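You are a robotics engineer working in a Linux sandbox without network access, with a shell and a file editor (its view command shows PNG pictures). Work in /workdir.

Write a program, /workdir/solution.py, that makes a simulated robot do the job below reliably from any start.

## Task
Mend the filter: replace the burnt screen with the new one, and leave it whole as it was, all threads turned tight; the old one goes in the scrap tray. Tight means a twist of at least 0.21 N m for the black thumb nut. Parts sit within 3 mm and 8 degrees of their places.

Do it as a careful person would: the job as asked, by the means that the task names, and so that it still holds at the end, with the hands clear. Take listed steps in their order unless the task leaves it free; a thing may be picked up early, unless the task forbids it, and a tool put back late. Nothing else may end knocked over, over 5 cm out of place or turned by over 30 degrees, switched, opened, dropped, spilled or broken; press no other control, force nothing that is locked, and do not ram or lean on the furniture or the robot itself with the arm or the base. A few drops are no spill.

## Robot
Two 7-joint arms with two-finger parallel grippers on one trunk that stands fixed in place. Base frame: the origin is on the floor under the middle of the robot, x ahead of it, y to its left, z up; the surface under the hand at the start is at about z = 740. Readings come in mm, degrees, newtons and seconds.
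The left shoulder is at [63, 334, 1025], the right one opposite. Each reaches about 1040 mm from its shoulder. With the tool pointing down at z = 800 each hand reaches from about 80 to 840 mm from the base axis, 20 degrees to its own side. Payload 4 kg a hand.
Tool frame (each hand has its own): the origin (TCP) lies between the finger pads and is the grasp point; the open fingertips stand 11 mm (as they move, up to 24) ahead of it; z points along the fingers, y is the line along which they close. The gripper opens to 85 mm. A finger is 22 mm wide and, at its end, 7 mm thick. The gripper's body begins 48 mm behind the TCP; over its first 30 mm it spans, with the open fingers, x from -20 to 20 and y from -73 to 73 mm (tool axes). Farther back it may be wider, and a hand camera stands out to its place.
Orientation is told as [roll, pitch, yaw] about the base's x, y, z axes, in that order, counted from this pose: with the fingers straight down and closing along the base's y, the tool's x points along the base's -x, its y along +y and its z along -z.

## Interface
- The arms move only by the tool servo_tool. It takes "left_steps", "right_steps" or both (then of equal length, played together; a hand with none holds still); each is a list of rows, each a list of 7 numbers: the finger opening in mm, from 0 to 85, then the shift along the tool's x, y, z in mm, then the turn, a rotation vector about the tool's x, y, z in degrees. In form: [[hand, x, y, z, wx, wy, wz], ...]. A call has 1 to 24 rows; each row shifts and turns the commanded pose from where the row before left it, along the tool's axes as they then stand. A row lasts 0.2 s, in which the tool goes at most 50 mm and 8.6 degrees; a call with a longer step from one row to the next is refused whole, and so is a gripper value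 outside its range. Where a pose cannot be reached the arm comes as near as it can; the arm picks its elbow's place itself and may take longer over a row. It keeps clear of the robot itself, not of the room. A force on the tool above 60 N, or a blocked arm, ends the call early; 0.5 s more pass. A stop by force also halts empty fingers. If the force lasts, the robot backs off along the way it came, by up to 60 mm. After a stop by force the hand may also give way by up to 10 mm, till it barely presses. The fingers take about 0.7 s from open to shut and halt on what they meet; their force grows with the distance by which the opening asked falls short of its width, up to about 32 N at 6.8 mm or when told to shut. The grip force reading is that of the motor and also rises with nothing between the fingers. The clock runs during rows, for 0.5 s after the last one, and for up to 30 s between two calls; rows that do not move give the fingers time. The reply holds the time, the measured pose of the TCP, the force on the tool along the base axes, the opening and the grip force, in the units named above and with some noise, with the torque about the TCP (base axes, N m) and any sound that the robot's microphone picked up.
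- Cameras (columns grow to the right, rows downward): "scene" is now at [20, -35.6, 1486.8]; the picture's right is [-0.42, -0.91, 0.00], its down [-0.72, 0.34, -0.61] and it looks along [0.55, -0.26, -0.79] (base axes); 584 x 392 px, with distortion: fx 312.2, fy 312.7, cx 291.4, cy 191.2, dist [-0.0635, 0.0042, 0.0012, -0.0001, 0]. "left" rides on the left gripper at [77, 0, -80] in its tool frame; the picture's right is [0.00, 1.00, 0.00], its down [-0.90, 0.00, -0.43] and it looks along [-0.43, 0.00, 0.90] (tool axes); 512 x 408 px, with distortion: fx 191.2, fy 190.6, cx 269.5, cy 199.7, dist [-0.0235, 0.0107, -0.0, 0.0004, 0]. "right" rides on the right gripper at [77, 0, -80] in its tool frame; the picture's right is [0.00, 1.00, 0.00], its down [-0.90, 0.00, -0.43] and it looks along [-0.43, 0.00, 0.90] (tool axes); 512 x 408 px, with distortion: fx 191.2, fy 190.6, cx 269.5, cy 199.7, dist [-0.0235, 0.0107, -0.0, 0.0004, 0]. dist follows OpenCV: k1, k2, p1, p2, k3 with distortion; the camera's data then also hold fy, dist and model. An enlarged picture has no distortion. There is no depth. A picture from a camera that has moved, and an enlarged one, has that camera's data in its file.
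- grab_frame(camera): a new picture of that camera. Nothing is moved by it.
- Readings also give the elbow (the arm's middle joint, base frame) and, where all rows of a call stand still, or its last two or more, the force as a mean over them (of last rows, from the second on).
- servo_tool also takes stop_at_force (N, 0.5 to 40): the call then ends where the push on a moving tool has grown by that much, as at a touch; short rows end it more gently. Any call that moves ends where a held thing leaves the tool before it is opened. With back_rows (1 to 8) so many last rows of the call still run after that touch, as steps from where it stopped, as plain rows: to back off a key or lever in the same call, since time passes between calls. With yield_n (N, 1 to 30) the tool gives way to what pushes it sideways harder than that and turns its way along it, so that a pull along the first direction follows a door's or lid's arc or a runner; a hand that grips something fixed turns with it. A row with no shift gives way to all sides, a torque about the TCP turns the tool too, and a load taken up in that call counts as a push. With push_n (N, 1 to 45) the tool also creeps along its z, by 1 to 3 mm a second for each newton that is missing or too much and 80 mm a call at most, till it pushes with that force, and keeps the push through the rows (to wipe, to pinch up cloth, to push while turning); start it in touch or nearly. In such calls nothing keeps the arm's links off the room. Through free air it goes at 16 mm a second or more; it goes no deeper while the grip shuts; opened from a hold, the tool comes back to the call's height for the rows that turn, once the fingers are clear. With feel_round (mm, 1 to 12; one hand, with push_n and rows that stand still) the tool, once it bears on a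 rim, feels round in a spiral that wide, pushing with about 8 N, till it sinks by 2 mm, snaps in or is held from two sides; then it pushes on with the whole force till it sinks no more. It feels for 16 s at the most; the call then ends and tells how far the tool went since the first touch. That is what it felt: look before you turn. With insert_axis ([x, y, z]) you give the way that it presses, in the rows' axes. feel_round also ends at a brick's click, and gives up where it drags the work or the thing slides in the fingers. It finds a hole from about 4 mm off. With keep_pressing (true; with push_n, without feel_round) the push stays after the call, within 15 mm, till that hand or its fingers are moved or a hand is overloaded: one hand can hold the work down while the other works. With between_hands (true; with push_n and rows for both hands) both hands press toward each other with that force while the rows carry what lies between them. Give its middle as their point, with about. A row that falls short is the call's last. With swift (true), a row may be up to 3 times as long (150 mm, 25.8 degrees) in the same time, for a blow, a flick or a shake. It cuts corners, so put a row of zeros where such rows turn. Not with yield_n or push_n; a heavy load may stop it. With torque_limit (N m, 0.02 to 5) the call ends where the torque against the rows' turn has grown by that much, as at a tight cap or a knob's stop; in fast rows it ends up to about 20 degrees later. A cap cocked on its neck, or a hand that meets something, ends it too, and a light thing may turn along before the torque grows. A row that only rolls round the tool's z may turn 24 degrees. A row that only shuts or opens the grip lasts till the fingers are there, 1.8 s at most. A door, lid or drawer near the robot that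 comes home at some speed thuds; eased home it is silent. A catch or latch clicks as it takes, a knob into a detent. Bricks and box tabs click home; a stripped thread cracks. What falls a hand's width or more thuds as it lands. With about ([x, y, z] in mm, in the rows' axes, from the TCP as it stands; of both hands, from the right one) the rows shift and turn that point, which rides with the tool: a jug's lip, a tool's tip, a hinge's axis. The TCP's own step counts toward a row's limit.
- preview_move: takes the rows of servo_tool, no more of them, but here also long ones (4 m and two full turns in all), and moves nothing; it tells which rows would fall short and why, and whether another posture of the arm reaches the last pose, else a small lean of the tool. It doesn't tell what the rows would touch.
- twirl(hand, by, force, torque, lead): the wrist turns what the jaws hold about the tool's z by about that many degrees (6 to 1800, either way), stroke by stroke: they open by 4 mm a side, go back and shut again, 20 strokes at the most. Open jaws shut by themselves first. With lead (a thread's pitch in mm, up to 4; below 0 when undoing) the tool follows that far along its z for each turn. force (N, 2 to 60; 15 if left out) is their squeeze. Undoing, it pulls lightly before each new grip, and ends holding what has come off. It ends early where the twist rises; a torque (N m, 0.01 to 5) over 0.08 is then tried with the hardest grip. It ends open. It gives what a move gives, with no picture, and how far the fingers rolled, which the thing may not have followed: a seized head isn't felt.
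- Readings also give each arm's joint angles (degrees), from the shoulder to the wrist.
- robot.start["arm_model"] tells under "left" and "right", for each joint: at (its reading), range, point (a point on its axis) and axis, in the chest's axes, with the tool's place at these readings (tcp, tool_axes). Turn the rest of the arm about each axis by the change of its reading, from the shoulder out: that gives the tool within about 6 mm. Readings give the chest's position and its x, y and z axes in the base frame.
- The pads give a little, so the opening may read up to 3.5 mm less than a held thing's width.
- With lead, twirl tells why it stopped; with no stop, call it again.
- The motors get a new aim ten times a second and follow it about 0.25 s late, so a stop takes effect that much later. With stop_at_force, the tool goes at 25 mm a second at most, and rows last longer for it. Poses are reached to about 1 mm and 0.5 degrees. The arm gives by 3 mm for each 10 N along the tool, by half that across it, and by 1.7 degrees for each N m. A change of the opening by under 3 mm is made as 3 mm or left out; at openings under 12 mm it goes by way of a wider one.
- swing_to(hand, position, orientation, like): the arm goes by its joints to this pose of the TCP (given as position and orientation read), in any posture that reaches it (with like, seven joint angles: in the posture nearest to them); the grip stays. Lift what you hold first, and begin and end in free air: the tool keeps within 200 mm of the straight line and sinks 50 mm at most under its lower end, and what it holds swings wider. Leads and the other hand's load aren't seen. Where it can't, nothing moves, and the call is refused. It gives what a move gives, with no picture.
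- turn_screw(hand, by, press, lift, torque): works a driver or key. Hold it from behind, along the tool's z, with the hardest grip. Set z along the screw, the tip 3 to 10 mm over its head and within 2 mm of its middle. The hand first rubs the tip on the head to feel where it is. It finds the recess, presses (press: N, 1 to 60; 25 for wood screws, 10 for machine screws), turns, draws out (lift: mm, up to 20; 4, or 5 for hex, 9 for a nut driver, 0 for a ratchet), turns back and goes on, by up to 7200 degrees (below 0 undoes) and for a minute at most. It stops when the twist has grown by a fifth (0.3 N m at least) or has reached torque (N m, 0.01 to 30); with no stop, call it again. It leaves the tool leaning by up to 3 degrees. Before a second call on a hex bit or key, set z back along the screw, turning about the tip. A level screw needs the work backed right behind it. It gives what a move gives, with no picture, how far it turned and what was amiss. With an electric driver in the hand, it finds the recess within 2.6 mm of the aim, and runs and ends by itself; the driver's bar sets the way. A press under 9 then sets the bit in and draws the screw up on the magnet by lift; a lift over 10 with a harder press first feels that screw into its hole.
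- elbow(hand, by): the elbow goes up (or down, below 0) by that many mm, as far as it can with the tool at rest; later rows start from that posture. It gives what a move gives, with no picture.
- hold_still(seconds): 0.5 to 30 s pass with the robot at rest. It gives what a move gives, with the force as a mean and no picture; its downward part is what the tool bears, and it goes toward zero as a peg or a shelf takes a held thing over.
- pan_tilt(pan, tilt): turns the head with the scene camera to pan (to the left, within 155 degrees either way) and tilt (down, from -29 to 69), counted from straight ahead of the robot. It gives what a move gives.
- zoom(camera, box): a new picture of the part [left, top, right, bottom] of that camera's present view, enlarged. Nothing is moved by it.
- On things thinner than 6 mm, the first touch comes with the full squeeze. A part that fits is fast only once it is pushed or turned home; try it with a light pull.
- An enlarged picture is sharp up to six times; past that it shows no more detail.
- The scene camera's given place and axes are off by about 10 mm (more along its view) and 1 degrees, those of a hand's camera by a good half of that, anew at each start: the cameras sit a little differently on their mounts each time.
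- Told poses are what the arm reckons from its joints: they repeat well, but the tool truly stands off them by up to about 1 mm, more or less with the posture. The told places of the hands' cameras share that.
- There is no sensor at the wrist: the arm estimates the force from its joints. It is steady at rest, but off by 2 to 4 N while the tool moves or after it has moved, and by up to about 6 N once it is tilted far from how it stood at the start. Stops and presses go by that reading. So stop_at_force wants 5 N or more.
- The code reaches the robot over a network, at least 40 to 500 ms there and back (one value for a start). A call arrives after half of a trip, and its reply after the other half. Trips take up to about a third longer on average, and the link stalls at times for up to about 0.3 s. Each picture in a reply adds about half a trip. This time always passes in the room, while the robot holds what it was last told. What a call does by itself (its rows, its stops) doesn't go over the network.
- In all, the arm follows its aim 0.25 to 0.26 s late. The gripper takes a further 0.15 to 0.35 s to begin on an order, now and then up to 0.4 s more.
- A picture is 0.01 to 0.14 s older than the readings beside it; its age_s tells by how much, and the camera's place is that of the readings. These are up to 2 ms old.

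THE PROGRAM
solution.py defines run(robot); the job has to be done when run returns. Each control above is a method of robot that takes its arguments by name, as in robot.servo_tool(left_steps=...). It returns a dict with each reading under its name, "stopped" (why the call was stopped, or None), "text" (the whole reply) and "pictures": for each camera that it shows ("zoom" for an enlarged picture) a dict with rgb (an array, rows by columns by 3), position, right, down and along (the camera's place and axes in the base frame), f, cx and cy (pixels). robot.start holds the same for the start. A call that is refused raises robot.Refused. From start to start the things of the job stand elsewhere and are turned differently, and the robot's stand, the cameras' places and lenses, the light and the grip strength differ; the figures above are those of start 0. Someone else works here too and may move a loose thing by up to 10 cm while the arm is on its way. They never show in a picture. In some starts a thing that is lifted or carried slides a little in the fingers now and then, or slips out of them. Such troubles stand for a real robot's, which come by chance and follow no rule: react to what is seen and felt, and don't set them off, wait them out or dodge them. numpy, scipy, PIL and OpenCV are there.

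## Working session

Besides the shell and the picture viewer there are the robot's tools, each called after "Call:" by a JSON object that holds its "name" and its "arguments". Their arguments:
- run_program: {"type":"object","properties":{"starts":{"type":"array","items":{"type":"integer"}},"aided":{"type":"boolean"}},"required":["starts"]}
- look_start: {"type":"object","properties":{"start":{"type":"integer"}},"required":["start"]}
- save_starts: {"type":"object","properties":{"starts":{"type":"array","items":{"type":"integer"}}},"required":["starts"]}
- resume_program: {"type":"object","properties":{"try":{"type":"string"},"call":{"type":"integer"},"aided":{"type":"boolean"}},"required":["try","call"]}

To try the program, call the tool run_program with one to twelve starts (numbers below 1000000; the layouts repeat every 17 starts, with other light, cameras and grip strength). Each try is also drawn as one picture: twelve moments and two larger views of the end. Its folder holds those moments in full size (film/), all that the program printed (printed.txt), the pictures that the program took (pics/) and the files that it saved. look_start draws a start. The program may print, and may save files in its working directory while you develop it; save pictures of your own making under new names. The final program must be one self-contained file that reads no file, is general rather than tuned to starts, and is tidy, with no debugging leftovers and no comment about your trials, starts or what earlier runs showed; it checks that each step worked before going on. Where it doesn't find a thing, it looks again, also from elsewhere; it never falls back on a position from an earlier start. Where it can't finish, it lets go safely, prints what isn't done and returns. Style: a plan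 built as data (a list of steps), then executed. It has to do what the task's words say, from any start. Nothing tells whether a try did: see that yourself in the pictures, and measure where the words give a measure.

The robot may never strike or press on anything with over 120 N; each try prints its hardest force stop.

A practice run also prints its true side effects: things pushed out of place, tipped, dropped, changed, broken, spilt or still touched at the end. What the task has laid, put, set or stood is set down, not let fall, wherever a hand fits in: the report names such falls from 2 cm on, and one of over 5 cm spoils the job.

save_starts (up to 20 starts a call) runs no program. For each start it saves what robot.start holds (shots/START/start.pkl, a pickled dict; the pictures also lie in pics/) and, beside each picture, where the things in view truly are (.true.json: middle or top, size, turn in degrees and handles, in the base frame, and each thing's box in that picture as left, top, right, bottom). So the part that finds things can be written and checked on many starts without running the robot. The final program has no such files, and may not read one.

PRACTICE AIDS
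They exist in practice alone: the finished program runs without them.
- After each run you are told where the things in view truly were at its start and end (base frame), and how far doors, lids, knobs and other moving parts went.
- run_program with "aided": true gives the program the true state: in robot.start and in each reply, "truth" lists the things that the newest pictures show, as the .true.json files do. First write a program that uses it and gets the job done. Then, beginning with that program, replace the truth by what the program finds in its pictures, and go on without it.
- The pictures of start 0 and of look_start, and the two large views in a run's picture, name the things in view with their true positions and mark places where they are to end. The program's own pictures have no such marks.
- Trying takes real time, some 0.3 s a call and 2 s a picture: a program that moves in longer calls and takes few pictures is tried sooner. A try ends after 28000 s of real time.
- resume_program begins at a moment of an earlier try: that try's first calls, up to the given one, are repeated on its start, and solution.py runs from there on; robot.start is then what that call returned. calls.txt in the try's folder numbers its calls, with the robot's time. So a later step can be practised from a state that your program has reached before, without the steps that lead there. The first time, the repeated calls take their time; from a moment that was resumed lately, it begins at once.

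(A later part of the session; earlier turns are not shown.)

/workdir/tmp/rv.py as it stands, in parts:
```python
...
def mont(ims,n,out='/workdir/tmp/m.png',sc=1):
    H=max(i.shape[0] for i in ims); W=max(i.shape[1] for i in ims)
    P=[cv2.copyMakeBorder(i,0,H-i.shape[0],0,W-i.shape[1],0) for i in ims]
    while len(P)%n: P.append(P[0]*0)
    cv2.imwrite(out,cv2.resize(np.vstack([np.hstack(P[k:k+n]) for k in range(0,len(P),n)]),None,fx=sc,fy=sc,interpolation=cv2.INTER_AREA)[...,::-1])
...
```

Call:
{"name": "run_program", "arguments": {"starts": [36,48], "aided": true}}

```text
start 36: the program ran to its end; ended at 475 s after 154 calls; force stops 0; side effects: none; picture: runs/026_start36/film.png
truly, at the start (base frame, mm): glue filter base middle [473.0, -80.0, 804.0], turned -100.0 degrees; new screen middle [608.0, -38.0, 766.0], turned -98.0 degrees; filter bell middle [473.0, -80.0, 815.0], turned -100.0 degrees; black thumb nut middle [473.0, -80.0, 862.0], turned -100.0 degrees; scrap tray top [513.0, -237.0, 745.0], turned -76.0 degrees; tub middle [490.0, 170.0, 765.0], turned -90.0 degrees; yellow port cap middle [435.0, -375.0, 749.0], turned -90.0 degrees; yellow port cap middle [490.0, -375.0, 749.0], turned -90.0 degrees; yellow port cap middle [435.0, -430.0, 749.0], turned -90.0 degrees; yellow port cap middle [490.0, -430.0, 749.0], turned -90.0 degrees; scrap tray middle [513.0, -237.0, 756.0], turned -76.0 degrees; glue manifold middle [615.0, -405.0, 763.0], turned 180.0 degrees; test record slip middle [425.0, 440.0, 881.0], its own corners [[375.0, 474.0, 880.0], [375.0, 406.0, 881.0], [475.0, 406.0, 880.0], [475.0, 474.0, 880.0]], 100% lying open; rubber stamp middle [540.0, 455.0, 918.0], turned -90.0 degrees; towel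 middle [706.0, 153.0, 758.0], its own corners [[689.0, 156.0, 741.0], [680.0, 84.0, 743.0], [658.0, 94.0, 749.0], [726.0, 267.0, 741.0]], 24% lying open
truly, at the end (base frame, mm): glue filter base middle [473.0, -80.0, 804.0], turned -100.0 degrees; new screen middle [608.0, -38.0, 766.0], turned -98.0 degrees; screen retainer middle [690.0, -296.0, 746.0], turned 154.0 degrees; filter bell middle [639.0, -215.0, 778.0], turned -117.0 degrees; black thumb nut middle [600.0, -125.0, 750.0], turned 152.0 degrees; burnt screen middle [511.0, -238.0, 759.0], turned 135.0 degrees; scrap tray top [513.0, -237.0, 745.0], turned -76.0 degrees; scrap tray middle [513.0, -237.0, 756.0], turned -76.0 degrees; yellow port cap middle [490.0, -375.0, 749.0], turned -90.0 degrees; yellow port cap middle [435.0, -375.0, 749.0], turned -90.0 degrees; yellow port cap middle [490.0, -430.0, 749.0], turned -90.0 degrees; yellow port cap middle [435.0, -430.0, 749.0], turned -90.0 degrees; glue manifold middle [615.0, -405.0, 763.0], turned 180.0 degrees; test record slip middle [425.0, 440.0, 881.0], its own corners [[375.0, 474.0, 880.0], [375.0, 406.0, 881.0], [475.0, 406.0, 880.0], [475.0, 474.0, 880.0]], 100% lying open; rubber stamp middle [540.0, 455.0, 918.0], turned -90.0 degrees; test record slip middle [429.0, 512.0, 881.0], its own corners [[379.0, 546.0, 880.0], [379.0, 478.0, 880.0], [479.0, 478.0, 880.0], [479.0, 546.0, 880.0]], 100% lying open
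truly, parts that move: bronze bush slides from 0 (shut) to 10 (open) mm: 0 at the start, 0 to 0 on the way, 0 at the end

start 48: the program ran to its end; ended at 491 s after 154 calls; force stops 0; side effects: none; picture: runs/026_start48/film.png
truly, at the start (base frame, mm): glue filter base middle [627.0, -260.0, 804.0], turned -114.0 degrees; new screen middle [499.0, -75.0, 766.0], turned -85.0 degrees; filter bell middle [627.0, -260.0, 815.0], turned -114.0 degrees; black thumb nut middle [627.0, -260.0, 862.0], turned -114.0 degrees; scrap tray top [457.0, -253.0, 745.0], turned -114.0 degrees; yellow port cap middle [385.0, -425.0, 749.0], turned -90.0 degrees; yellow port cap middle [440.0, -425.0, 749.0], turned -90.0 degrees; towel middle [656.0, 104.0, 758.0], its own corners [[639.0, 106.0, 741.0], [630.0, 34.0, 743.0], [608.0, 44.0, 749.0], [676.0, 218.0, 741.0]], 24% lying open; scrap tray middle [457.0, -253.0, 756.0], turned -114.0 degrees; yellow port cap middle [385.0, -480.0, 749.0], turned -90.0 degrees; tub middle [440.0, 120.0, 765.0], turned -90.0 degrees; yellow port cap middle [440.0, -480.0, 749.0], turned -90.0 degrees; glue manifold middle [565.0, -455.0, 763.0], turned 180.0 degrees
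truly, at the end (base frame, mm): glue filter base middle [627.0, -260.0, 804.0], turned -114.0 degrees; new screen middle [499.0, -76.0, 766.0], turned -86.0 degrees; screen retainer middle [419.0, -116.0, 746.0], turned -77.0 degrees; filter bell middle [670.0, -116.0, 778.0], turned -107.0 degrees; black thumb nut middle [560.0, -156.0, 750.0], turned 78.0 degrees; burnt screen middle [457.0, -253.0, 759.0], turned -135.0 degrees; scrap tray top [457.0, -253.0, 745.0], turned -114.0 degrees; scrap tray middle [457.0, -253.0, 756.0], turned -114.0 degrees; yellow port cap middle [440.0, -425.0, 749.0], turned -90.0 degrees; yellow port cap middle [385.0, -425.0, 749.0], turned -90.0 degrees; rubber stamp middle [490.0, 405.0, 918.0], turned -90.0 degrees; test record slip middle [375.0, 390.0, 881.0], its own corners [[325.0, 424.0, 880.0], [325.0, 356.0, 881.0], [425.0, 356.0, 880.0], [425.0, 424.0, 880.0]], 100% lying open; test record slip middle [379.0, 462.0, 881.0], its own corners [[329.0, 496.0, 880.0], [329.0, 428.0, 880.0], [429.0, 428.0, 880.0], [429.0, 496.0, 880.0]], 100% lying open; yellow port cap middle [440.0, -480.0, 749.0], turned -90.0 degrees; yellow port cap middle [385.0, -480.0, 749.0], turned -90.0 degrees; glue manifold middle [565.0, -455.0, 763.0], turned 180.0 degrees
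truly, parts that move: bronze bush slides from 0 (shut) to 10 (open) mm: 0 at the start, 0 to 0 on the way, 0 at the end; press ram slides from 0 (shut) to 26 (open) mm: 0 at the start, 0 to 0 on the way, 0 at the end
```

```bash
cd /workdir; cp dev/main.py dev/main_v3.py; cp dev/main.py solution.py; grep -n "open(\|truth\|import " solution.py; python -m pyflakes solution.py 2>&1 | head
```

```text
7:from contextlib import suppress
8:from dataclasses import dataclass, replace
9:from itertools import chain
11:import cv2
12:import numpy as np
13:from scipy.optimize import least_squares
14:from scipy.spatial.transform import Rotation
python3.13: No module named pyflakes
```

Call:
{"name": "run_program", "arguments": {"starts": [102,103,104,105,106,107,108,109,110,111]}}

```text
start 102: the program ran to its end; ended at 761 s after 295 calls; force stops 0; side effects: none; picture: runs/027_start102/film.png
truly, at the start (base frame, mm): glue filter base middle [613.0, -213.0, 804.0], turned -125.0 degrees; new screen middle [501.0, -55.0, 766.0], turned -99.0 degrees; filter bell middle [613.0, -213.0, 815.0], turned -125.0 degrees; black thumb nut middle [613.0, -213.0, 862.0], turned -125.0 degrees; scrap tray top [479.0, -197.0, 745.0], turned -90.0 degrees; glue manifold middle [565.0, -405.0, 763.0], turned 180.0 degrees; yellow port cap middle [440.0, -430.0, 749.0], turned -90.0 degrees; yellow port cap middle [440.0, -375.0, 749.0], turned -90.0 degrees; yellow port cap middle [385.0, -430.0, 749.0], turned -90.0 degrees; yellow port cap middle [385.0, -375.0, 749.0], turned -90.0 degrees; towel middle [656.0, 153.0, 758.0], its own corners [[639.0, 156.0, 741.0], [630.0, 84.0, 743.0], [608.0, 94.0, 749.0], [676.0, 267.0, 741.0]], 24% lying open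; tub middle [440.0, 170.0, 765.0], turned -90.0 degrees; scrap tray middle [479.0, -197.0, 756.0], turned -90.0 degrees
truly, at the end (base frame, mm): glue filter base middle [613.0, -213.0, 804.0], turned -125.0 degrees; new screen middle [613.0, -213.0, 809.0], turned -121.0 degrees; filter bell middle [614.0, -213.0, 815.0], turned -125.0 degrees; black thumb nut middle [613.0, -213.0, 862.0], turned 48.0 degrees; burnt screen middle [479.0, -197.0, 770.0], turned -106.0 degrees; scrap tray top [479.0, -197.0, 745.0], turned -90.0 degrees; scrap tray middle [479.0, -197.0, 756.0], turned -90.0 degrees; rubber stamp middle [490.0, 455.0, 918.0], turned -90.0 degrees; test record slip middle [375.0, 440.0, 881.0], its own corners [[325.0, 474.0, 880.0], [325.0, 406.0, 881.0], [425.0, 406.0, 880.0], [425.0, 474.0, 880.0]], 100% lying open; yellow port cap middle [440.0, -375.0, 749.0], turned -90.0 degrees; yellow port cap middle [385.0, -375.0, 749.0], turned -90.0 degrees; test record slip middle [379.0, 512.0, 881.0], its own corners [[329.0, 546.0, 880.0], [329.0, 478.0, 880.0], [429.0, 478.0, 880.0], [429.0, 546.0, 880.0]], 100% lying open; yellow port cap middle [440.0, -430.0, 749.0], turned -90.0 degrees; glue manifold middle [565.0, -405.0, 763.0], turned 180.0 degrees; yellow port cap middle [385.0, -430.0, 749.0], turned -90.0 degrees; ink pad middle [485.0, 555.0, 886.0], turned -88.0 degrees
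truly, parts that move: bronze bush slides from 0 (shut) to 10 (open) mm: 0 at the start, 0 to 0 on the way, 0 at the end
The new screen is in, the thumb nut is tight, and the burnt screen is in the scrap tray.

start 103: the program ran to its end; ended at 837 s after 276 calls; force stops 0; side effects: none; picture: runs/027_start103/film.png
truly, at the start (base frame, mm): glue filter base middle [716.0, -238.0, 804.0], turned -105.0 degrees; new screen middle [673.0, -42.0, 766.0], turned -82.0 degrees; filter bell middle [716.0, -238.0, 815.0], turned -105.0 degrees; black thumb nut middle [716.0, -238.0, 862.0], turned -105.0 degrees; scrap tray top [579.0, -256.0, 745.0], turned -93.0 degrees; yellow port cap middle [535.0, -430.0, 749.0], turned -90.0 degrees; yellow port cap middle [590.0, -430.0, 749.0], turned -90.0 degrees; yellow port cap middle [535.0, -375.0, 749.0], turned -90.0 degrees; yellow port cap middle [590.0, -375.0, 749.0], turned -90.0 degrees; glue manifold middle [715.0, -405.0, 763.0], turned 180.0 degrees; scrap tray middle [579.0, -256.0, 756.0], turned -93.0 degrees; tub middle [590.0, 170.0, 765.0], turned -90.0 degrees
truly, at the end (base frame, mm): glue filter base middle [716.0, -238.0, 804.0], turned -105.0 degrees; new screen middle [715.0, -238.0, 809.0], turned -104.0 degrees; filter bell middle [715.0, -238.0, 815.0], turned -105.0 degrees; black thumb nut middle [716.0, -238.0, 862.0], turned -145.0 degrees; burnt screen middle [579.0, -255.0, 770.0], turned -143.0 degrees; scrap tray top [579.0, -256.0, 745.0], turned -93.0 degrees; scrap tray middle [579.0, -256.0, 756.0], turned -93.0 degrees; yellow port cap middle [535.0, -375.0, 749.0], turned -90.0 degrees; yellow port cap middle [590.0, -375.0, 749.0],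 turned -90.0 degrees; test record slip middle [525.0, 440.0, 881.0], its own corners [[475.0, 474.0, 880.0], [475.0, 406.0, 881.0], [575.0, 406.0, 880.0], [575.0, 474.0, 880.0]], 100% lying open; yellow port cap middle [535.0, -430.0, 749.0], turned -90.0 degrees; yellow port cap middle [590.0, -430.0, 749.0], turned -90.0 degrees; test record slip middle [529.0, 512.0, 881.0], its own corners [[479.0, 546.0, 880.0], [479.0, 478.0, 880.0], [579.0, 478.0, 880.0], [579.0, 546.0, 880.0]], 100% lying open; glue manifold middle [715.0, -405.0, 763.0], turned 180.0 degrees; rubber stamp middle [640.0, 455.0, 918.0], turned -90.0 degrees; test record slip middle [525.0, 584.0, 881.0], its own corners [[475.0, 618.0, 880.0], [475.0, 550.0, 880.0], [575.0, 550.0, 880.0], [575.0, 618.0, 880.0]], 100% lying open
The new screen is in, the thumb nut is tight, and the burnt screen is in the scrap tray.

start 104: the program ran to its end; ended at 734 s after 271 calls; force stops 0; side effects: none; picture: runs/027_start104/film.png
truly, at the start (base frame, mm): glue filter base middle [473.0, -80.0, 804.0], turned -100.0 degrees; new screen middle [608.0, -38.0, 766.0], turned -98.0 degrees; filter bell middle [473.0, -80.0, 815.0], turned -100.0 degrees; black thumb nut middle [473.0, -80.0, 862.0], turned -100.0 degrees; scrap tray top [513.0, -237.0, 745.0], turned -76.0 degrees; yellow port cap middle [490.0, -375.0, 749.0], turned -90.0 degrees; yellow port cap middle [490.0, -430.0, 749.0], turned -90.0 degrees; yellow port cap middle [435.0, -375.0, 749.0], turned -90.0 degrees; yellow port cap middle [435.0, -430.0, 749.0], turned -90.0 degrees; glue manifold middle [615.0, -405.0, 763.0], turned 180.0 degrees; scrap tray middle [513.0, -237.0, 756.0], turned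 -76.0 degrees; tub middle [490.0, 170.0, 765.0], turned -90.0 degrees; test record slip middle [425.0, 440.0, 881.0], its own corners [[375.0, 474.0, 880.0], [375.0, 406.0, 881.0], [475.0, 406.0, 880.0], [475.0, 474.0, 880.0]], 100% lying open; rubber stamp middle [540.0, 455.0, 918.0], turned -90.0 degrees; towel middle [706.0, 153.0, 758.0], its own corners [[689.0, 156.0, 741.0], [680.0, 84.0, 743.0], [658.0, 94.0, 749.0], [726.0, 267.0, 741.0]], 24% lying open
truly, at the end (base frame, mm): glue filter base middle [474.0, -80.0, 804.0], turned -100.0 degrees; new screen middle [474.0, -80.0, 809.0], turned -97.0 degrees; filter bell middle [473.0, -80.0, 815.0], turned -100.0 degrees; black thumb nut middle [473.0, -80.0, 862.0], turned 115.0 degrees; burnt screen middle [513.0, -237.0, 770.0], turned -87.0 degrees; scrap tray top [513.0, -237.0, 745.0], turned -76.0 degrees; scrap tray middle [513.0, -237.0, 756.0], turned -76.0 degrees; yellow port cap middle [490.0, -375.0, 749.0], turned -90.0 degrees; test record slip middle [425.0, 440.0, 881.0], its own corners [[375.0, 474.0, 880.0], [375.0, 406.0, 881.0], [475.0, 406.0, 880.0], [475.0, 474.0, 880.0]], 100% lying open; yellow port cap middle [435.0, -375.0, 749.0], turned -90.0 degrees; rubber stamp middle [540.0, 455.0, 918.0], turned -90.0 degrees; yellow port cap middle [490.0, -430.0, 749.0], turned -90.0 degrees; yellow port cap middle [435.0, -430.0, 749.0], turned -90.0 degrees; test record slip middle [429.0, 512.0, 881.0], its own corners [[379.0, 546.0, 880.0], [379.0, 478.0, 880.0], [479.0, 478.0, 880.0], [479.0, 546.0, 880.0]], 100% lying open; glue manifold middle [615.0, -405.0, 763.0], turned 180.0 degrees; test record slip middle [425.0, 584.0, 881.0], its own corners [[375.0, 618.0, 880.0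], [375.0, 550.0, 880.0], [475.0, 550.0, 880.0], [475.0, 618.0, 880.0]], 100% lying open
truly, parts that move: bronze bush slides from 0 (shut) to 10 (open) mm: 0 at the start, 0 to 0 on the way, 0 at the end
The new screen is in, the thumb nut is tight, and the burnt screen is in the scrap tray.

start 105: the program ran to its end; ended at 767 s after 265 calls; force stops 0; side effects: none; picture: runs/027_start105/film.png
truly, at the start (base frame, mm): glue filter base middle [557.0, -119.0, 804.0], turned -137.0 degrees; new screen middle [472.0, 20.0, 766.0], turned -95.0 degrees; filter bell middle [557.0, -119.0, 815.0], turned -137.0 degrees; black thumb nut middle [557.0, -119.0, 862.0], turned -137.0 degrees; scrap tray top [402.0, -197.0, 745.0], turned -79.0 degrees; towel middle [606.0, 203.0, 758.0], its own corners [[589.0, 206.0, 741.0], [580.0, 134.0, 743.0], [558.0, 144.0, 749.0], [626.0, 317.0, 741.0]], 24% lying open; leaflet middle [797.0, -18.0, 873.0], turned -89.0 degrees; tub middle [390.0, 220.0, 765.0], turned -90.0 degrees; scrap tray middle [402.0, -197.0, 756.0], turned -79.0 degrees; yellow port cap middle [390.0, -325.0, 749.0], turned -90.0 degrees; yellow port cap middle [335.0, -325.0, 749.0], turned -90.0 degrees; yellow port cap middle [390.0, -380.0, 749.0], turned -90.0 degrees; yellow port cap middle [335.0, -380.0, 749.0], turned -90.0 degrees; glue manifold middle [515.0, -355.0, 763.0], turned 180.0 degrees
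truly, at the end (base frame, mm): glue filter base middle [557.0, -119.0, 804.0], turned -137.0 degrees; new screen middle [557.0, -119.0, 809.0], turned -116.0 degrees; filter bell middle [557.0, -120.0, 815.0], turned -139.0 degrees; black thumb nut middle [557.0, -119.0, 862.0], turned 42.0 degrees; burnt screen middle [402.0, -199.0, 770.0], turned -175.0 degrees; scrap tray top [402.0, -197.0, 745.0], turned -79.0 degrees; scrap tray middle [402.0, -197.0, 756.0], turned -79.0 degrees; rubber stamp middle [440.0, 505.0, 918.0], turned -90.0 degrees; yellow port cap middle [335.0, -325.0, 749.0], turned -90.0 degrees; yellow port cap middle [390.0, -325.0, 749.0], turned -90.0 degrees; test record slip middle [325.0, 490.0, 881.0], its own corners [[275.0, 524.0, 880.0], [275.0, 456.0, 881.0], [375.0, 456.0, 880.0], [375.0, 524.0, 880.0]], 100% lying open; yellow port cap middle [335.0, -380.0, 749.0], turned -90.0 degrees; yellow port cap middle [390.0, -380.0, 749.0], turned -90.0 degrees; glue manifold middle [515.0, -355.0, 763.0], turned 180.0 degrees; test record slip middle [329.0, 562.0, 881.0], its own corners [[279.0, 596.0, 880.0], [279.0, 528.0, 880.0], [379.0, 528.0, 880.0], [379.0, 596.0, 880.0]], 100% lying open; bronze bush middle [540.0, 585.0, 912.0], slid to 0.0 (shut 0.0, open 10.0)
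truly, parts that move: bronze bush slides from 0 (shut) to 10 (open) mm: 0 at the start, 0 to 0 on the way, 0 at the end; press ram slides from 0 (shut) to 26 (open) mm: 0 at the start, 0 to 0 on the way, 0 at the end; press lever turns from 0 (shut) to 105 (open) degrees: -0 at the start, -0 to -0 on the way, -0 at the end
The new screen is in, the thumb nut is tight, and the burnt screen is in the scrap tray.

start 106: the program ran to its end; ended at 752 s after 261 calls; force stops 0; side effects: none; picture: runs/027_start106/film.png
truly, at the start (base frame, mm): glue filter base middle [626.0, -195.0, 804.0], turned -75.0 degrees; new screen middle [606.0, -15.0, 766.0], turned -73.0 degrees; filter bell middle [626.0, -195.0, 815.0], turned -75.0 degrees; black thumb nut middle [626.0, -195.0, 862.0], turned -75.0 degrees; scrap tray top [499.0, -221.0, 745.0], turned -79.0 degrees; tub middle [490.0, 170.0, 765.0], turned -90.0 degrees; yellow port cap middle [490.0, -375.0, 749.0], turned -90.0 degrees; towel middle [706.0, 153.0, 758.0], its own corners [[689.0, 156.0, 741.0], [680.0, 84.0, 743.0], [658.0, 94.0, 749.0], [726.0, 267.0, 741.0]], 24% lying open; yellow port cap middle [490.0, -430.0, 749.0], turned -90.0 degrees; yellow port cap middle [435.0, -375.0, 749.0], turned -90.0 degrees; yellow port cap middle [435.0, -430.0, 749.0], turned -90.0 degrees; glue manifold middle [615.0, -405.0, 763.0], turned 180.0 degrees; scrap tray middle [499.0, -221.0, 756.0], turned -79.0 degrees; rubber stamp middle [540.0, 455.0, 918.0], turned -90.0 degrees
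truly, at the end (base frame, mm): glue filter base middle [626.0, -195.0, 804.0], turned -74.0 degrees; new screen middle [626.0, -194.0, 809.0], turned 179.0 degrees; filter bell middle [626.0, -195.0, 815.0], turned -74.0 degrees; black thumb nut middle [626.0, -195.0, 862.0], turned -108.0 degrees; burnt screen middle [499.0, -220.0, 770.0], turned -119.0 degrees; scrap tray top [499.0, -221.0, 745.0], turned -79.0 degrees; scrap tray middle [499.0, -221.0, 756.0], turned -79.0 degrees; test record slip middle [425.0, 440.0, 881.0], its own corners [[375.0, 474.0, 880.0], [375.0, 406.0, 881.0], [475.0, 406.0, 880.0], [475.0, 474.0, 880.0]], 100% lying open; rubber stamp middle [540.0, 455.0, 918.0], turned -90.0 degrees; yellow port cap middle [435.0, -375.0, 749.0], turned -90.0 degrees; yellow port cap middle [490.0, -375.0, 749.0], turned -90.0 degrees; test record slip middle [429.0, 512.0, 881.0], its own corners [[379.0, 546.0, 880.0], [379.0, 478.0, 880.0], [479.0, 478.0, 880.0], [479.0, 546.0, 880.0]], 100% lying open; yellow port cap middle [435.0, -430.0, 749.0], turned -90.0 degrees; yellow port cap middle [490.0, -430.0, 749.0], turned -90.0 degrees; test record slip middle [425.0, 584.0, 881.0], its own corners [[375.0, 618.0, 880.0], [375.0, 550.0, 880.0], [475.0, 550.0, 880.0], [475.0, 618.0, 880.0]], 100% lying open; glue manifold middle [615.0, -405.0, 763.0], turned 180.0 degrees
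truly, parts that move: bronze bush slides from 0 (shut) to 10 (open) mm: 0 at the start, 0 to 0 on the way, 0 at the end
The new screen is in, the thumb nut is tight, and the burnt screen is in the scrap tray.

start 107: the program ran to its end; ended at 846 s after 260 calls; force stops 0; side effects: none; picture: runs/027_start107/film.png
truly, at the start (base frame, mm): glue filter base middle [667.0, -161.0, 804.0], turned -73.0 degrees; new screen middle [578.0, 24.0, 766.0], turned -74.0 degrees; filter bell middle [667.0, -161.0, 815.0], turned -73.0 degrees; black thumb nut middle [667.0, -161.0, 862.0], turned -73.0 degrees; scrap tray top [521.0, -185.0, 745.0], turned -100.0 degrees; yellow port cap middle [435.0, -325.0, 749.0], turned -90.0 degrees; yellow port cap middle [435.0, -380.0, 749.0], turned -90.0 degrees; yellow port cap middle [490.0, -325.0, 749.0], turned -90.0 degrees; yellow port cap middle [490.0, -380.0, 749.0], turned -90.0 degrees; tub middle [490.0, 220.0, 765.0], turned -90.0 degrees; scrap tray middle [521.0, -185.0, 756.0], turned -100.0 degrees; glue manifold middle [615.0, -355.0, 763.0], turned 180.0 degrees
truly, at the end (base frame, mm): glue filter base middle [667.0, -161.0, 804.0], turned -73.0 degrees; new screen middle [667.0, -160.0, 809.0], turned -103.0 degrees; filter bell middle [667.0, -160.0, 815.0], turned -73.0 degrees; black thumb nut middle [667.0, -161.0, 862.0], turned -115.0 degrees; burnt screen middle [521.0, -185.0, 770.0], turned -74.0 degrees; scrap tray top [521.0, -185.0, 745.0], turned -100.0 degrees; scrap tray middle [521.0, -185.0, 756.0], turned -100.0 degrees; yellow port cap middle [490.0, -325.0, 749.0], turned -90.0 degrees; yellow port cap middle [435.0, -325.0, 749.0], turned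 -90.0 degrees; test record slip middle [425.0, 490.0, 881.0], its own corners [[375.0, 524.0, 880.0], [375.0, 456.0, 881.0], [475.0, 456.0, 880.0], [475.0, 524.0, 880.0]], 100% lying open; yellow port cap middle [490.0, -380.0, 749.0], turned -90.0 degrees; yellow port cap middle [435.0, -380.0, 749.0], turned -90.0 degrees; rubber stamp middle [540.0, 505.0, 918.0], turned -90.0 degrees; glue manifold middle [615.0, -355.0, 763.0], turned 180.0 degrees; test record slip middle [429.0, 562.0, 881.0], its own corners [[379.0, 596.0, 880.0], [379.0, 528.0, 880.0], [479.0, 528.0, 880.0], [479.0, 596.0, 880.0]], 100% lying open; ink pad middle [535.0, 605.0, 886.0], turned -88.0 degrees
truly, parts that move: bronze bush slides from 0 (shut) to 10 (open) mm: 0 at the start, 0 to 0 on the way, 0 at the end
The new screen is in, the thumb nut is tight, and the burnt screen is in the scrap tray.

start 108: the program ran to its end; ended at 795 s after 264 calls; force stops 0; side effects: none; picture: runs/027_start108/film.png
truly, at the start (base frame, mm): glue filter base middle [602.0, -168.0, 804.0], turned -109.0 degrees; new screen middle [535.0, 23.0, 766.0], turned -118.0 degrees; filter bell middle [602.0, -168.0, 815.0], turned -109.0 degrees; black thumb nut middle [602.0, -168.0, 862.0], turned -109.0 degrees; scrap tray top [427.0, -153.0, 745.0], turned -90.0 degrees; tub middle [440.0, 220.0, 765.0], turned -90.0 degrees; towel middle [656.0, 204.0, 758.0], its own corners [[639.0, 206.0, 741.0], [630.0, 134.0, 743.0], [608.0, 144.0, 749.0], [676.0, 318.0, 741.0]], 24% lying open; glue manifold middle [565.0, -355.0, 763.0], turned 180.0 degrees; yellow port cap middle [440.0, -325.0, 749.0], turned -90.0 degrees; yellow port cap middle [440.0,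 -380.0, 749.0], turned -90.0 degrees; yellow port cap middle [385.0, -325.0, 749.0], turned -90.0 degrees; yellow port cap middle [385.0, -380.0, 749.0], turned -90.0 degrees; rubber stamp middle [490.0, 505.0, 918.0], turned -90.0 degrees; scrap tray middle [427.0, -153.0, 756.0], turned -90.0 degrees; test record slip middle [375.0, 490.0, 881.0], its own corners [[325.0, 524.0, 880.0], [325.0, 456.0, 881.0], [425.0, 456.0, 880.0], [425.0, 524.0, 880.0]], 100% lying open
truly, at the end (base frame, mm): glue filter base middle [602.0, -168.0, 804.0], turned -109.0 degrees; new screen middle [602.0, -168.0, 809.0], turned -146.0 degrees; filter bell middle [602.0, -168.0, 815.0], turned -109.0 degrees; black thumb nut middle [602.0, -168.0, 862.0], turned 70.0 degrees; burnt screen middle [427.0, -152.0, 770.0], turned -97.0 degrees; scrap tray top [428.0, -153.0, 745.0], turned -90.0 degrees; scrap tray middle [428.0, -153.0, 756.0], turned -90.0 degrees; yellow port cap middle [385.0, -325.0, 749.0], turned -90.0 degrees; yellow port cap middle [440.0, -325.0, 749.0], turned -90.0 degrees; rubber stamp middle [490.0, 505.0, 918.0], turned -90.0 degrees; test record slip middle [375.0, 490.0, 881.0], its own corners [[325.0, 524.0, 880.0], [325.0, 456.0, 881.0], [425.0, 456.0, 880.0], [425.0, 524.0, 880.0]], 100% lying open; yellow port cap middle [385.0, -380.0, 749.0], turned -90.0 degrees; yellow port cap middle [440.0, -380.0, 749.0], turned -90.0 degrees; test record slip middle [379.0, 562.0, 881.0], its own corners [[329.0, 596.0, 880.0], [329.0, 528.0, 880.0], [429.0, 528.0, 880.0], [429.0, 596.0, 880.0]], 100% lying open; glue manifold middle [565.0, -355.0, 763.0], turned 180.0 degrees; ink pad middle [485.0, 605.0, 886.0], turned -88.0 degrees
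truly, parts that move: bronze bush slides from 0 (shut) to 10 (open) mm: 0 at the start, 0 to 0 on the way, 0 at the end
The new screen is in, the thumb nut is tight, and the burnt screen is in the scrap tray.

start 109: the program ran to its end; ended at 777 s after 260 calls; force stops 0; side effects: none; picture: runs/027_start109/film.png
truly, at the start (base frame, mm): glue filter base middle [677.0, -272.0, 804.0], turned -64.0 degrees; new screen middle [596.0, -64.0, 766.0], turned -70.0 degrees; filter bell middle [677.0, -272.0, 815.0], turned -64.0 degrees; black thumb nut middle [677.0, -272.0, 862.0], turned -64.0 degrees; scrap tray top [525.0, -279.0, 745.0], turned -89.0 degrees; yellow port cap middle [485.0, -425.0, 749.0], turned -90.0 degrees; yellow port cap middle [485.0, -480.0, 749.0], turned -90.0 degrees; yellow port cap middle [540.0, -425.0, 749.0], turned -90.0 degrees; yellow port cap middle [540.0, -480.0, 749.0], turned -90.0 degrees; scrap tray middle [525.0, -279.0, 756.0], turned -89.0 degrees; tub middle [540.0, 120.0, 765.0], turned -90.0 degrees; glue manifold middle [665.0, -455.0, 763.0], turned 180.0 degrees; test record slip middle [475.0, 390.0, 881.0], its own corners [[425.0, 424.0, 880.0], [425.0, 356.0, 881.0], [525.0, 356.0, 880.0], [525.0, 424.0, 880.0]], 100% lying open
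truly, at the end (base frame, mm): glue filter base middle [677.0, -272.0, 804.0], turned -64.0 degrees; new screen middle [677.0, -272.0, 809.0], turned -138.0 degrees; filter bell middle [677.0, -272.0, 815.0], turned -64.0 degrees; black thumb nut middle [677.0, -272.0, 862.0], turned -98.0 degrees; burnt screen middle [524.0, -279.0, 770.0], turned -41.0 degrees; scrap tray top [525.0, -279.0, 745.0], turned -89.0 degrees; scrap tray middle [525.0, -279.0, 756.0], turned -89.0 degrees; test record slip middle [475.0, 390.0, 881.0], its own corners [[425.0, 424.0, 880.0], [425.0, 356.0, 881.0], [525.0, 356.0, 880.0], [525.0, 424.0, 880.0]], 100% lying open; yellow port cap middle [485.0, -425.0, 749.0], turned -90.0 degrees; yellow port cap middle [540.0, -425.0, 749.0], turned -90.0 degrees; test record slip middle [479.0, 462.0, 881.0], its own corners [[429.0, 496.0, 880.0], [429.0, 428.0, 880.0], [529.0, 428.0, 880.0], [529.0, 496.0, 880.0]], 100% lying open; rubber stamp middle [590.0, 405.0, 918.0], turned -90.0 degrees; yellow port cap middle [485.0, -480.0, 749.0], turned -90.0 degrees; yellow port cap middle [540.0, -480.0, 749.0], turned -90.0 degrees; test record slip middle [475.0, 534.0, 881.0], its own corners [[425.0, 568.0, 880.0], [425.0, 500.0, 880.0], [525.0, 500.0, 880.0], [525.0, 568.0, 880.0]], 100% lying open; glue manifold middle [665.0, -455.0, 763.0], turned 180.0 degrees
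truly, parts that move: bronze bush slides from 0 (shut) to 10 (open) mm: 0 at the start, 0 to 0 on the way, 0 at the end
The new screen is in, the thumb nut is tight, and the burnt screen is in the scrap tray.

start 110: the program ran to its end; ended at 778 s after 281 calls; force stops 0; side effects: none; picture: runs/027_start110/film.png
truly, at the start (base frame, mm): glue filter base middle [651.0, -191.0, 804.0], turned -116.0 degrees; new screen middle [512.0, -30.0, 766.0], turned -86.0 degrees; filter bell middle [651.0, -191.0, 815.0], turned -116.0 degrees; black thumb nut middle [651.0, -191.0, 862.0], turned -116.0 degrees; scrap tray top [429.0, -219.0, 745.0], turned -90.0 degrees; yellow port cap middle [440.0, -430.0, 749.0], turned -90.0 degrees; glue manifold middle [565.0, -405.0, 763.0], turned 180.0 degrees; yellow port cap middle [440.0, -375.0, 749.0], turned -90.0 degrees; yellow port cap middle [385.0, -430.0, 749.0], turned -90.0 degrees; tub middle [440.0, 170.0, 765.0], turned -90.0 degrees; yellow port cap middle [385.0, -375.0, 749.0], turned -90.0 degrees; towel middle [656.0, 153.0, 758.0], its own corners [[639.0, 156.0, 741.0], [630.0, 84.0, 743.0], [608.0, 94.0, 749.0], [676.0, 267.0, 741.0]], 24% lying open; scrap tray middle [429.0, -219.0, 756.0], turned -90.0 degrees; rubber stamp middle [490.0, 455.0, 918.0], turned -90.0 degrees; test record slip middle [375.0, 440.0, 881.0], its own corners [[325.0, 474.0, 880.0], [325.0, 406.0, 881.0], [425.0, 406.0, 880.0], [425.0, 474.0, 880.0]], 100% lying open
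truly, at the end (base frame, mm): glue filter base middle [651.0, -191.0, 804.0], turned -116.0 degrees; new screen middle [652.0, -191.0, 809.0], turned -31.0 degrees; filter bell middle [651.0, -191.0, 815.0], turned -109.0 degrees; black thumb nut middle [651.0, -191.0, 862.0], turned -135.0 degrees; burnt screen middle [430.0, -221.0, 770.0], turned -100.0 degrees; scrap tray top [429.0, -219.0, 745.0], turned -90.0 degrees; scrap tray middle [429.0, -219.0, 756.0], turned -90.0 degrees; rubber stamp middle [490.0, 455.0, 918.0], turned -90.0 degrees; test record slip middle [375.0, 440.0, 881.0], its own corners [[325.0, 474.0, 880.0], [325.0, 406.0, 881.0], [425.0, 406.0, 880.0], [425.0, 474.0, 880.0]], 100% lying open; yellow port cap middle [385.0, -375.0, 749.0], turned -90.0 degrees; yellow port cap middle [440.0, -375.0, 749.0], turned -90.0 degrees; test record slip middle [379.0, 512.0, 881.0], its own corners [[329.0, 546.0, 880.0], [329.0, 478.0, 880.0], [429.0, 478.0, 880.0], [429.0, 546.0, 880.0]], 100% lying open; yellow port cap middle [385.0, -430.0, 749.0], turned -90.0 degrees; yellow port cap middle [440.0, -430.0, 749.0], turned -90.0 degrees; glue manifold middle [565.0, -405.0, 763.0], turned 180.0 degrees; ink pad middle [485.0, 555.0, 886.0], turned -88.0 degrees
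truly, parts that move: bronze bush slides from 0 (shut) to 10 (open) mm: 0 at the start, 0 to 0 on the way, 0 at the end
The new screen is in, the thumb nut is tight, and the burnt screen is in the scrap tray.

start 111: the program ran to its end; ended at 773 s after 265 calls; force stops 0; side effects: none; picture: runs/027_start111/film.png
truly, at the start (base frame, mm): glue filter base middle [671.0, -53.0, 804.0], turned -121.0 degrees; new screen middle [545.0, 31.0, 766.0], turned -71.0 degrees; filter bell middle [671.0, -53.0, 815.0], turned -121.0 degrees; black thumb nut middle [671.0, -53.0, 862.0], turned -121.0 degrees; scrap tray top [521.0, -160.0, 745.0], turned -111.0 degrees; tub middle [490.0, 220.0, 765.0], turned -90.0 degrees; scrap tray middle [521.0, -160.0, 756.0], turned -111.0 degrees; yellow port cap middle [490.0, -325.0, 749.0], turned -90.0 degrees; yellow port cap middle [435.0, -325.0, 749.0], turned -90.0 degrees; towel middle [706.0, 203.0, 758.0], its own corners [[689.0, 206.0, 741.0], [680.0, 134.0, 743.0], [658.0, 144.0, 749.0], [726.0, 317.0, 741.0]], 24% lying open; yellow port cap middle [490.0, -380.0, 749.0], turned -90.0 degrees; glue manifold middle [615.0, -355.0, 763.0], turned 180.0 degrees; yellow port cap middle [435.0, -380.0, 749.0], turned -90.0 degrees; rubber stamp middle [540.0, 505.0, 918.0], turned -90.0 degrees; test record slip middle [425.0, 490.0, 881.0], its own corners [[375.0, 524.0, 880.0], [375.0, 456.0, 881.0], [475.0, 456.0, 880.0], [475.0, 524.0, 880.0]], 100% lying open; test record slip middle [429.0, 562.0, 881.0], its own corners [[379.0, 596.0, 880.0], [379.0, 528.0, 880.0], [479.0, 528.0, 880.0], [479.0, 596.0, 880.0]], 100% lying open
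truly, at the end (base frame, mm): glue filter base middle [671.0, -53.0, 804.0], turned -121.0 degrees; new screen middle [671.0, -53.0, 809.0], turned -106.0 degrees; filter bell middle [671.0, -53.0, 815.0], turned -120.0 degrees; black thumb nut middle [671.0, -53.0, 862.0], turned -170.0 degrees; burnt screen middle [521.0, -161.0, 770.0], turned -131.0 degrees; scrap tray top [521.0, -160.0, 745.0], turned -111.0 degrees; scrap tray middle [521.0, -160.0, 756.0], turned -111.0 degrees; test record slip middle [425.0, 490.0, 881.0], its own corners [[375.0, 524.0, 880.0], [375.0, 456.0, 881.0], [475.0, 456.0, 880.0], [475.0, 524.0, 880.0]], 100% lying open; yellow port cap middle [490.0, -325.0, 749.0], turned -90.0 degrees; yellow port cap middle [435.0, -325.0, 749.0], turned -90.0 degrees; rubber stamp middle [540.0, 505.0, 918.0], turned -90.0 degrees; yellow port cap middle [490.0, -380.0, 749.0], turned -90.0 degrees; yellow port cap middle [435.0, -380.0, 749.0], turned -90.0 degrees; glue manifold middle [615.0, -355.0, 763.0], turned 180.0 degrees; test record slip middle [429.0, 562.0, 881.0], its own corners [[379.0, 596.0, 880.0], [379.0, 528.0, 880.0], [479.0, 528.0, 880.0], [479.0, 596.0, 880.0]], 100% lying open; ink pad middle [535.0, 605.0, 886.0], turned -88.0 degrees
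truly, parts that move: bronze bush slides from 0 (shut) to 10 (open) mm: 0 at the start, 0 to 0 on the way, 0 at the end
The new screen is in, the thumb nut is tight, and the burnt screen is in the scrap tray.
```

```bash
cd /workdir; ls runs/027_start102 runs/027_start102/film; head -c 900 runs/027_start102/calls.txt; echo; tail -n 22 runs/027_start102/calls.txt | cut -c1-330; for r in runs/027_*; do echo $r $(grep -c twirl $r/calls.txt) left:$(grep -c "left the tool" $r/calls.txt) thud:$(grep -ci "thud" $r/calls.txt) feel:$(grep -c feel_round $r/calls.txt) hold:$(grep -c hold_still $r/calls.txt); done
```

```text
runs/027_start102:
calls.txt
film
film.png
pics
printed.txt
solution.py

runs/027_start102/film:
00_0s.png
01_17s.png
02_27s.png
03_43s.png
04_199s.png
05_271s.png
06_308s.png
07_362s.png
08_429s.png
09_506s.png
10_626s.png
11_761s.png
1 3.2 s servo_tool
2 3.3 s grab_frame
3 8.7 s servo_tool
4 8.8 s zoom
5 11.8 s servo_tool
6 11.9 s zoom
7 13.2 s servo_tool
8 13.2 s zoom
9 16.6 s servo_tool
10 16.6 s zoom
11 18.1 s servo_tool
12 18.2 s zoom
13 21.5 s servo_tool
14 21.6 s zoom
15 23.2 s servo_tool
16 23.3 s zoom
17 27.2 s servo_tool
18 27.2 s zoom
19 28.3 s servo_tool
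20 28.4 s zoom
21 30.5 s servo_tool
22 30.6 s zoom
23 32.5 s servo_tool
24 32.6 s zoom
25 33.9 s servo_tool
26 34.0 s zoom
27 35.3 s servo_tool
28 35.3 s zoom
29 37.5 s servo_tool
30 37.5 s zoom
31 39.6 s servo_tool
32 39.7 s zoom
33 41.8 s servo_tool
34 41.9 s zoom
35 43.1 s servo_tool
36 43.2 s zoom
37 44.7 s servo_tool
38 46.5 s servo_tool
39 108.8 s twirl
40 110.2 s servo_tool
41 111.1 s servo_tool
42 116.5 s servo_tool
43 117.3 s servo_tool
44 117.4 s zoom
45 118.7 s servo_tool
46 118.7 s zoom
47 119.8 s servo_tool
48 121.5 s servo_tool
49 199.5 s twi
274 638.5 s servo_tool
275 638.6 s zoom
276 639.6 s servo_tool
277 641.3 s servo_tool
278 706.9 s twirl
279 708.2 s servo_tool
280 709.2 s servo_tool
281 714.7 s servo_tool
282 715.5 s servo_tool
283 715.6 s zoom
284 716.9 s servo_tool
285 716.9 s zoom
286 718.1 s servo_tool
287 719.9 s servo_tool
288 751.8 s twirl
289 753.1 s servo_tool
290 754.1 s servo_tool
291 758.2 s servo_tool
292 758.3 s zoom
293 759.5 s servo_tool
294 759.6 s zoom
295 761.3 s servo_tool
runs/027_start102 6 left:0 thud:0 feel:0 hold:1
runs/027_start103 6 left:0 thud:0 feel:0 hold:0
runs/027_start104 6 left:0 thud:0 feel:0 hold:0
runs/027_start105 6 left:0 thud:0 feel:0 hold:0
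runs/027_start106 6 left:0 thud:0 feel:0 hold:0
runs/027_start107 6 left:0 thud:0 feel:0 hold:0
runs/027_start108 6 left:0 thud:0 feel:0 hold:0
runs/027_start109 6 left:0 thud:0 feel:0 hold:0
runs/027_start110 7 left:0 thud:0 feel:0 hold:1
runs/027_start111 6 left:0 thud:0 feel:0 hold:0
```

View /workdir/runs/027_start102/film.png

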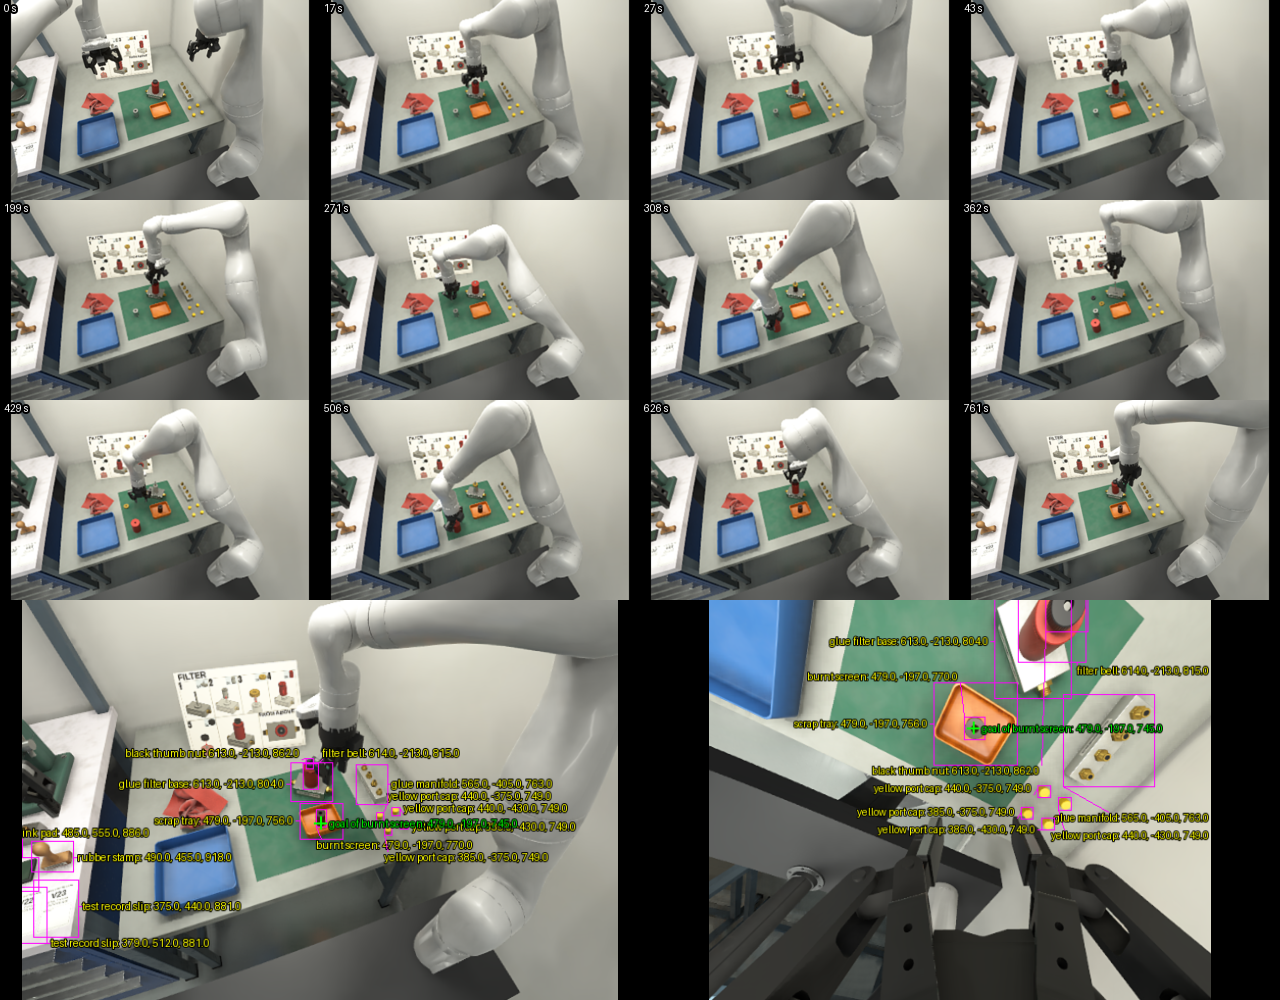

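```bash
cd /workdir; for s in 102 110; do n=$(grep hold_still runs/027_start$s/calls.txt | cut -d' ' -f1); echo start $s call $n; awk -v n=$n '$1>n-14 && $1<n+26 {printf "%s:%s:%s ", $1,$2,$4}' runs/027_start$s/calls.txt; echo; done; ls runs/027_start102/pics | head -8; ls runs/027_start102/pics/*zoom.png | wc -l; grep -c zoom runs/027_start102/calls.txt; for r in runs/027_*; do echo $r $(grep twirl $r/calls.txt | cut -d' ' -f1,2 | tr '\n' ';'); done
```

```text
start 102 call 186
173:436.1:zoom 174:438.0:servo_tool 175:438.1:zoom 176:441.4:servo_tool 177:441.5:zoom 178:442.8:servo_tool 179:443.8:servo_tool 180:449.2:servo_tool 181:449.3:zoom 182:450.4:servo_tool 183:452.0:servo_tool 184:453.4:servo_tool 185:454.9:servo_tool 186:456.5:hold_still 187:458.1:servo_tool 188:459.3:servo_tool 189:460.5:servo_tool 190:460.6:zoom 191:461.8:servo_tool 192:461.9:zoom 193:463.0:servo_tool 194:464.0:servo_tool 195:469.5:servo_tool 196:469.5:zoom 197:470.6:servo_tool 198:472.2:servo_tool 199:473.6:servo_tool 200:475.6:servo_tool 201:478.4:servo_tool 202:478.5:zoom 203:478.7:zoom 204:479.9:servo_tool 205:480.0:zoom 206:481.1:servo_tool 207:482.1:servo_tool 208:483.1:servo_tool 209:484.1:servo_tool 210:488.5:servo_tool 211:489.7:servo_tool 
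start 110 call 194
181:470.1:zoom 182:471.3:servo_tool 183:471.4:zoom 184:473.3:servo_tool 185:473.4:zoom 186:474.7:servo_tool 187:475.7:servo_tool 188:478.6:servo_tool 189:478.7:zoom 190:479.8:servo_tool 191:482.7:servo_tool 192:484.4:servo_tool 193:486.2:servo_tool 194:487.8:hold_still 195:489.4:servo_tool 196:490.8:servo_tool 197:490.9:zoom 198:492.2:servo_tool 199:493.2:servo_tool 200:496.1:servo_tool 201:496.2:zoom 202:497.3:servo_tool 203:500.2:servo_tool 204:502.1:servo_tool 205:504.3:servo_tool 206:506.3:servo_tool 207:506.4:zoom 208:506.5:zoom 209:507.8:servo_tool 210:507.9:zoom 211:509.2:servo_tool 212:511.4:servo_tool 213:512.4:servo_tool 214:513.4:servo_tool 215:518.8:servo_tool 216:522.9:servo_tool 217:524.1:servo_tool 218:525.5:servo_tool 219:526.7:servo_tool 
000_left.json
000_left.png
000_right.json
000_right.png
000_scene.json
000_scene.png
002_scene.json
002_scene.png
82
82
runs/027_start102 39 108.8;49 199.5;59 255.7;264 626.0;278 706.9;288 751.8;
runs/027_start103 39 136.9;48 227.7;57 284.4;247 687.1;260 770.1;269 826.5;
runs/027_start104 45 114.9;55 206.2;65 262.1;240 599.0;254 680.6;264 725.1;
runs/027_start105 39 131.9;49 208.7;59 265.6;234 625.2;248 709.2;258 756.0;
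runs/027_start106 39 125.3;48 199.2;57 270.7;231 610.0;244 689.9;254 743.9;
runs/027_start107 39 142.1;48 236.0;57 294.0;231 693.9;244 778.3;253 835.4;
runs/027_start108 39 127.6;49 220.8;59 278.2;233 653.2;247 737.0;257 784.0;
runs/027_start109 39 132.4;48 223.1;57 278.9;231 633.1;244 714.3;253 768.5;
runs/027_start110 39 125.5;48 216.1;57 270.6;243 618.2;256 697.1;265 749.7;274 769.7;
runs/027_start111 39 125.3;48 199.9;57 273.0;236 630.3;249 710.2;258 764.6;
```

```bash
cd /workdir; cat > tmp/fv.py <<'E'
import sys,glob,cv2,numpy as np
sys.path.insert(0,'/workdir/tmp')
from rv import mont
def zooms(run):
    fs=sorted(glob.glob(f'/workdir/runs/{run}/pics/*_zoom.png'),key=lambda f:int(f.split('/')[-1].split('_')[0]))
    ns=[int(l.split()[0]) for l in open(f'/workdir/runs/{run}/calls.txt') if l.split()[-1]=='zoom']
    return dict(zip(ns,fs))
if __name__=='__main__':
    ims=[]
    for a in sys.argv[3:]:
        if 'start' in a: run=a; Z=zooms(run); continue
        n=int(a); n=sorted(Z)[n] if n<0 else n
        im=cv2.imread(Z[n])[...,::-1].copy(); cv2.putText(im,f'{run} {n}',(4,22),0,.8,(255,255,0),2); ims.append(im)
    mont(ims,int(sys.argv[2]),sc=float(sys.argv[1]))
E
python tmp/fv.py 0.6 5 027_start102 177 181 190 196 205 027_start110 185 189 197 201 210; awk '$1>=160 && $1<=177 {printf "%s:%s:%s ", $1,$2,$4}' runs/027_start102/calls.txt
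```

```text
160:421.6:servo_tool 161:421.7:zoom 162:423.0:servo_tool 163:424.0:servo_tool 164:429.4:servo_tool 165:429.5:zoom 166:430.4:servo_tool 167:432.1:servo_tool 168:433.3:servo_tool 169:433.4:zoom 170:434.7:servo_tool 171:434.8:zoom 172:436.0:servo_tool 173:436.1:zoom 174:438.0:servo_tool 175:438.1:zoom 176:441.4:servo_tool 177:441.5:zoom 
```

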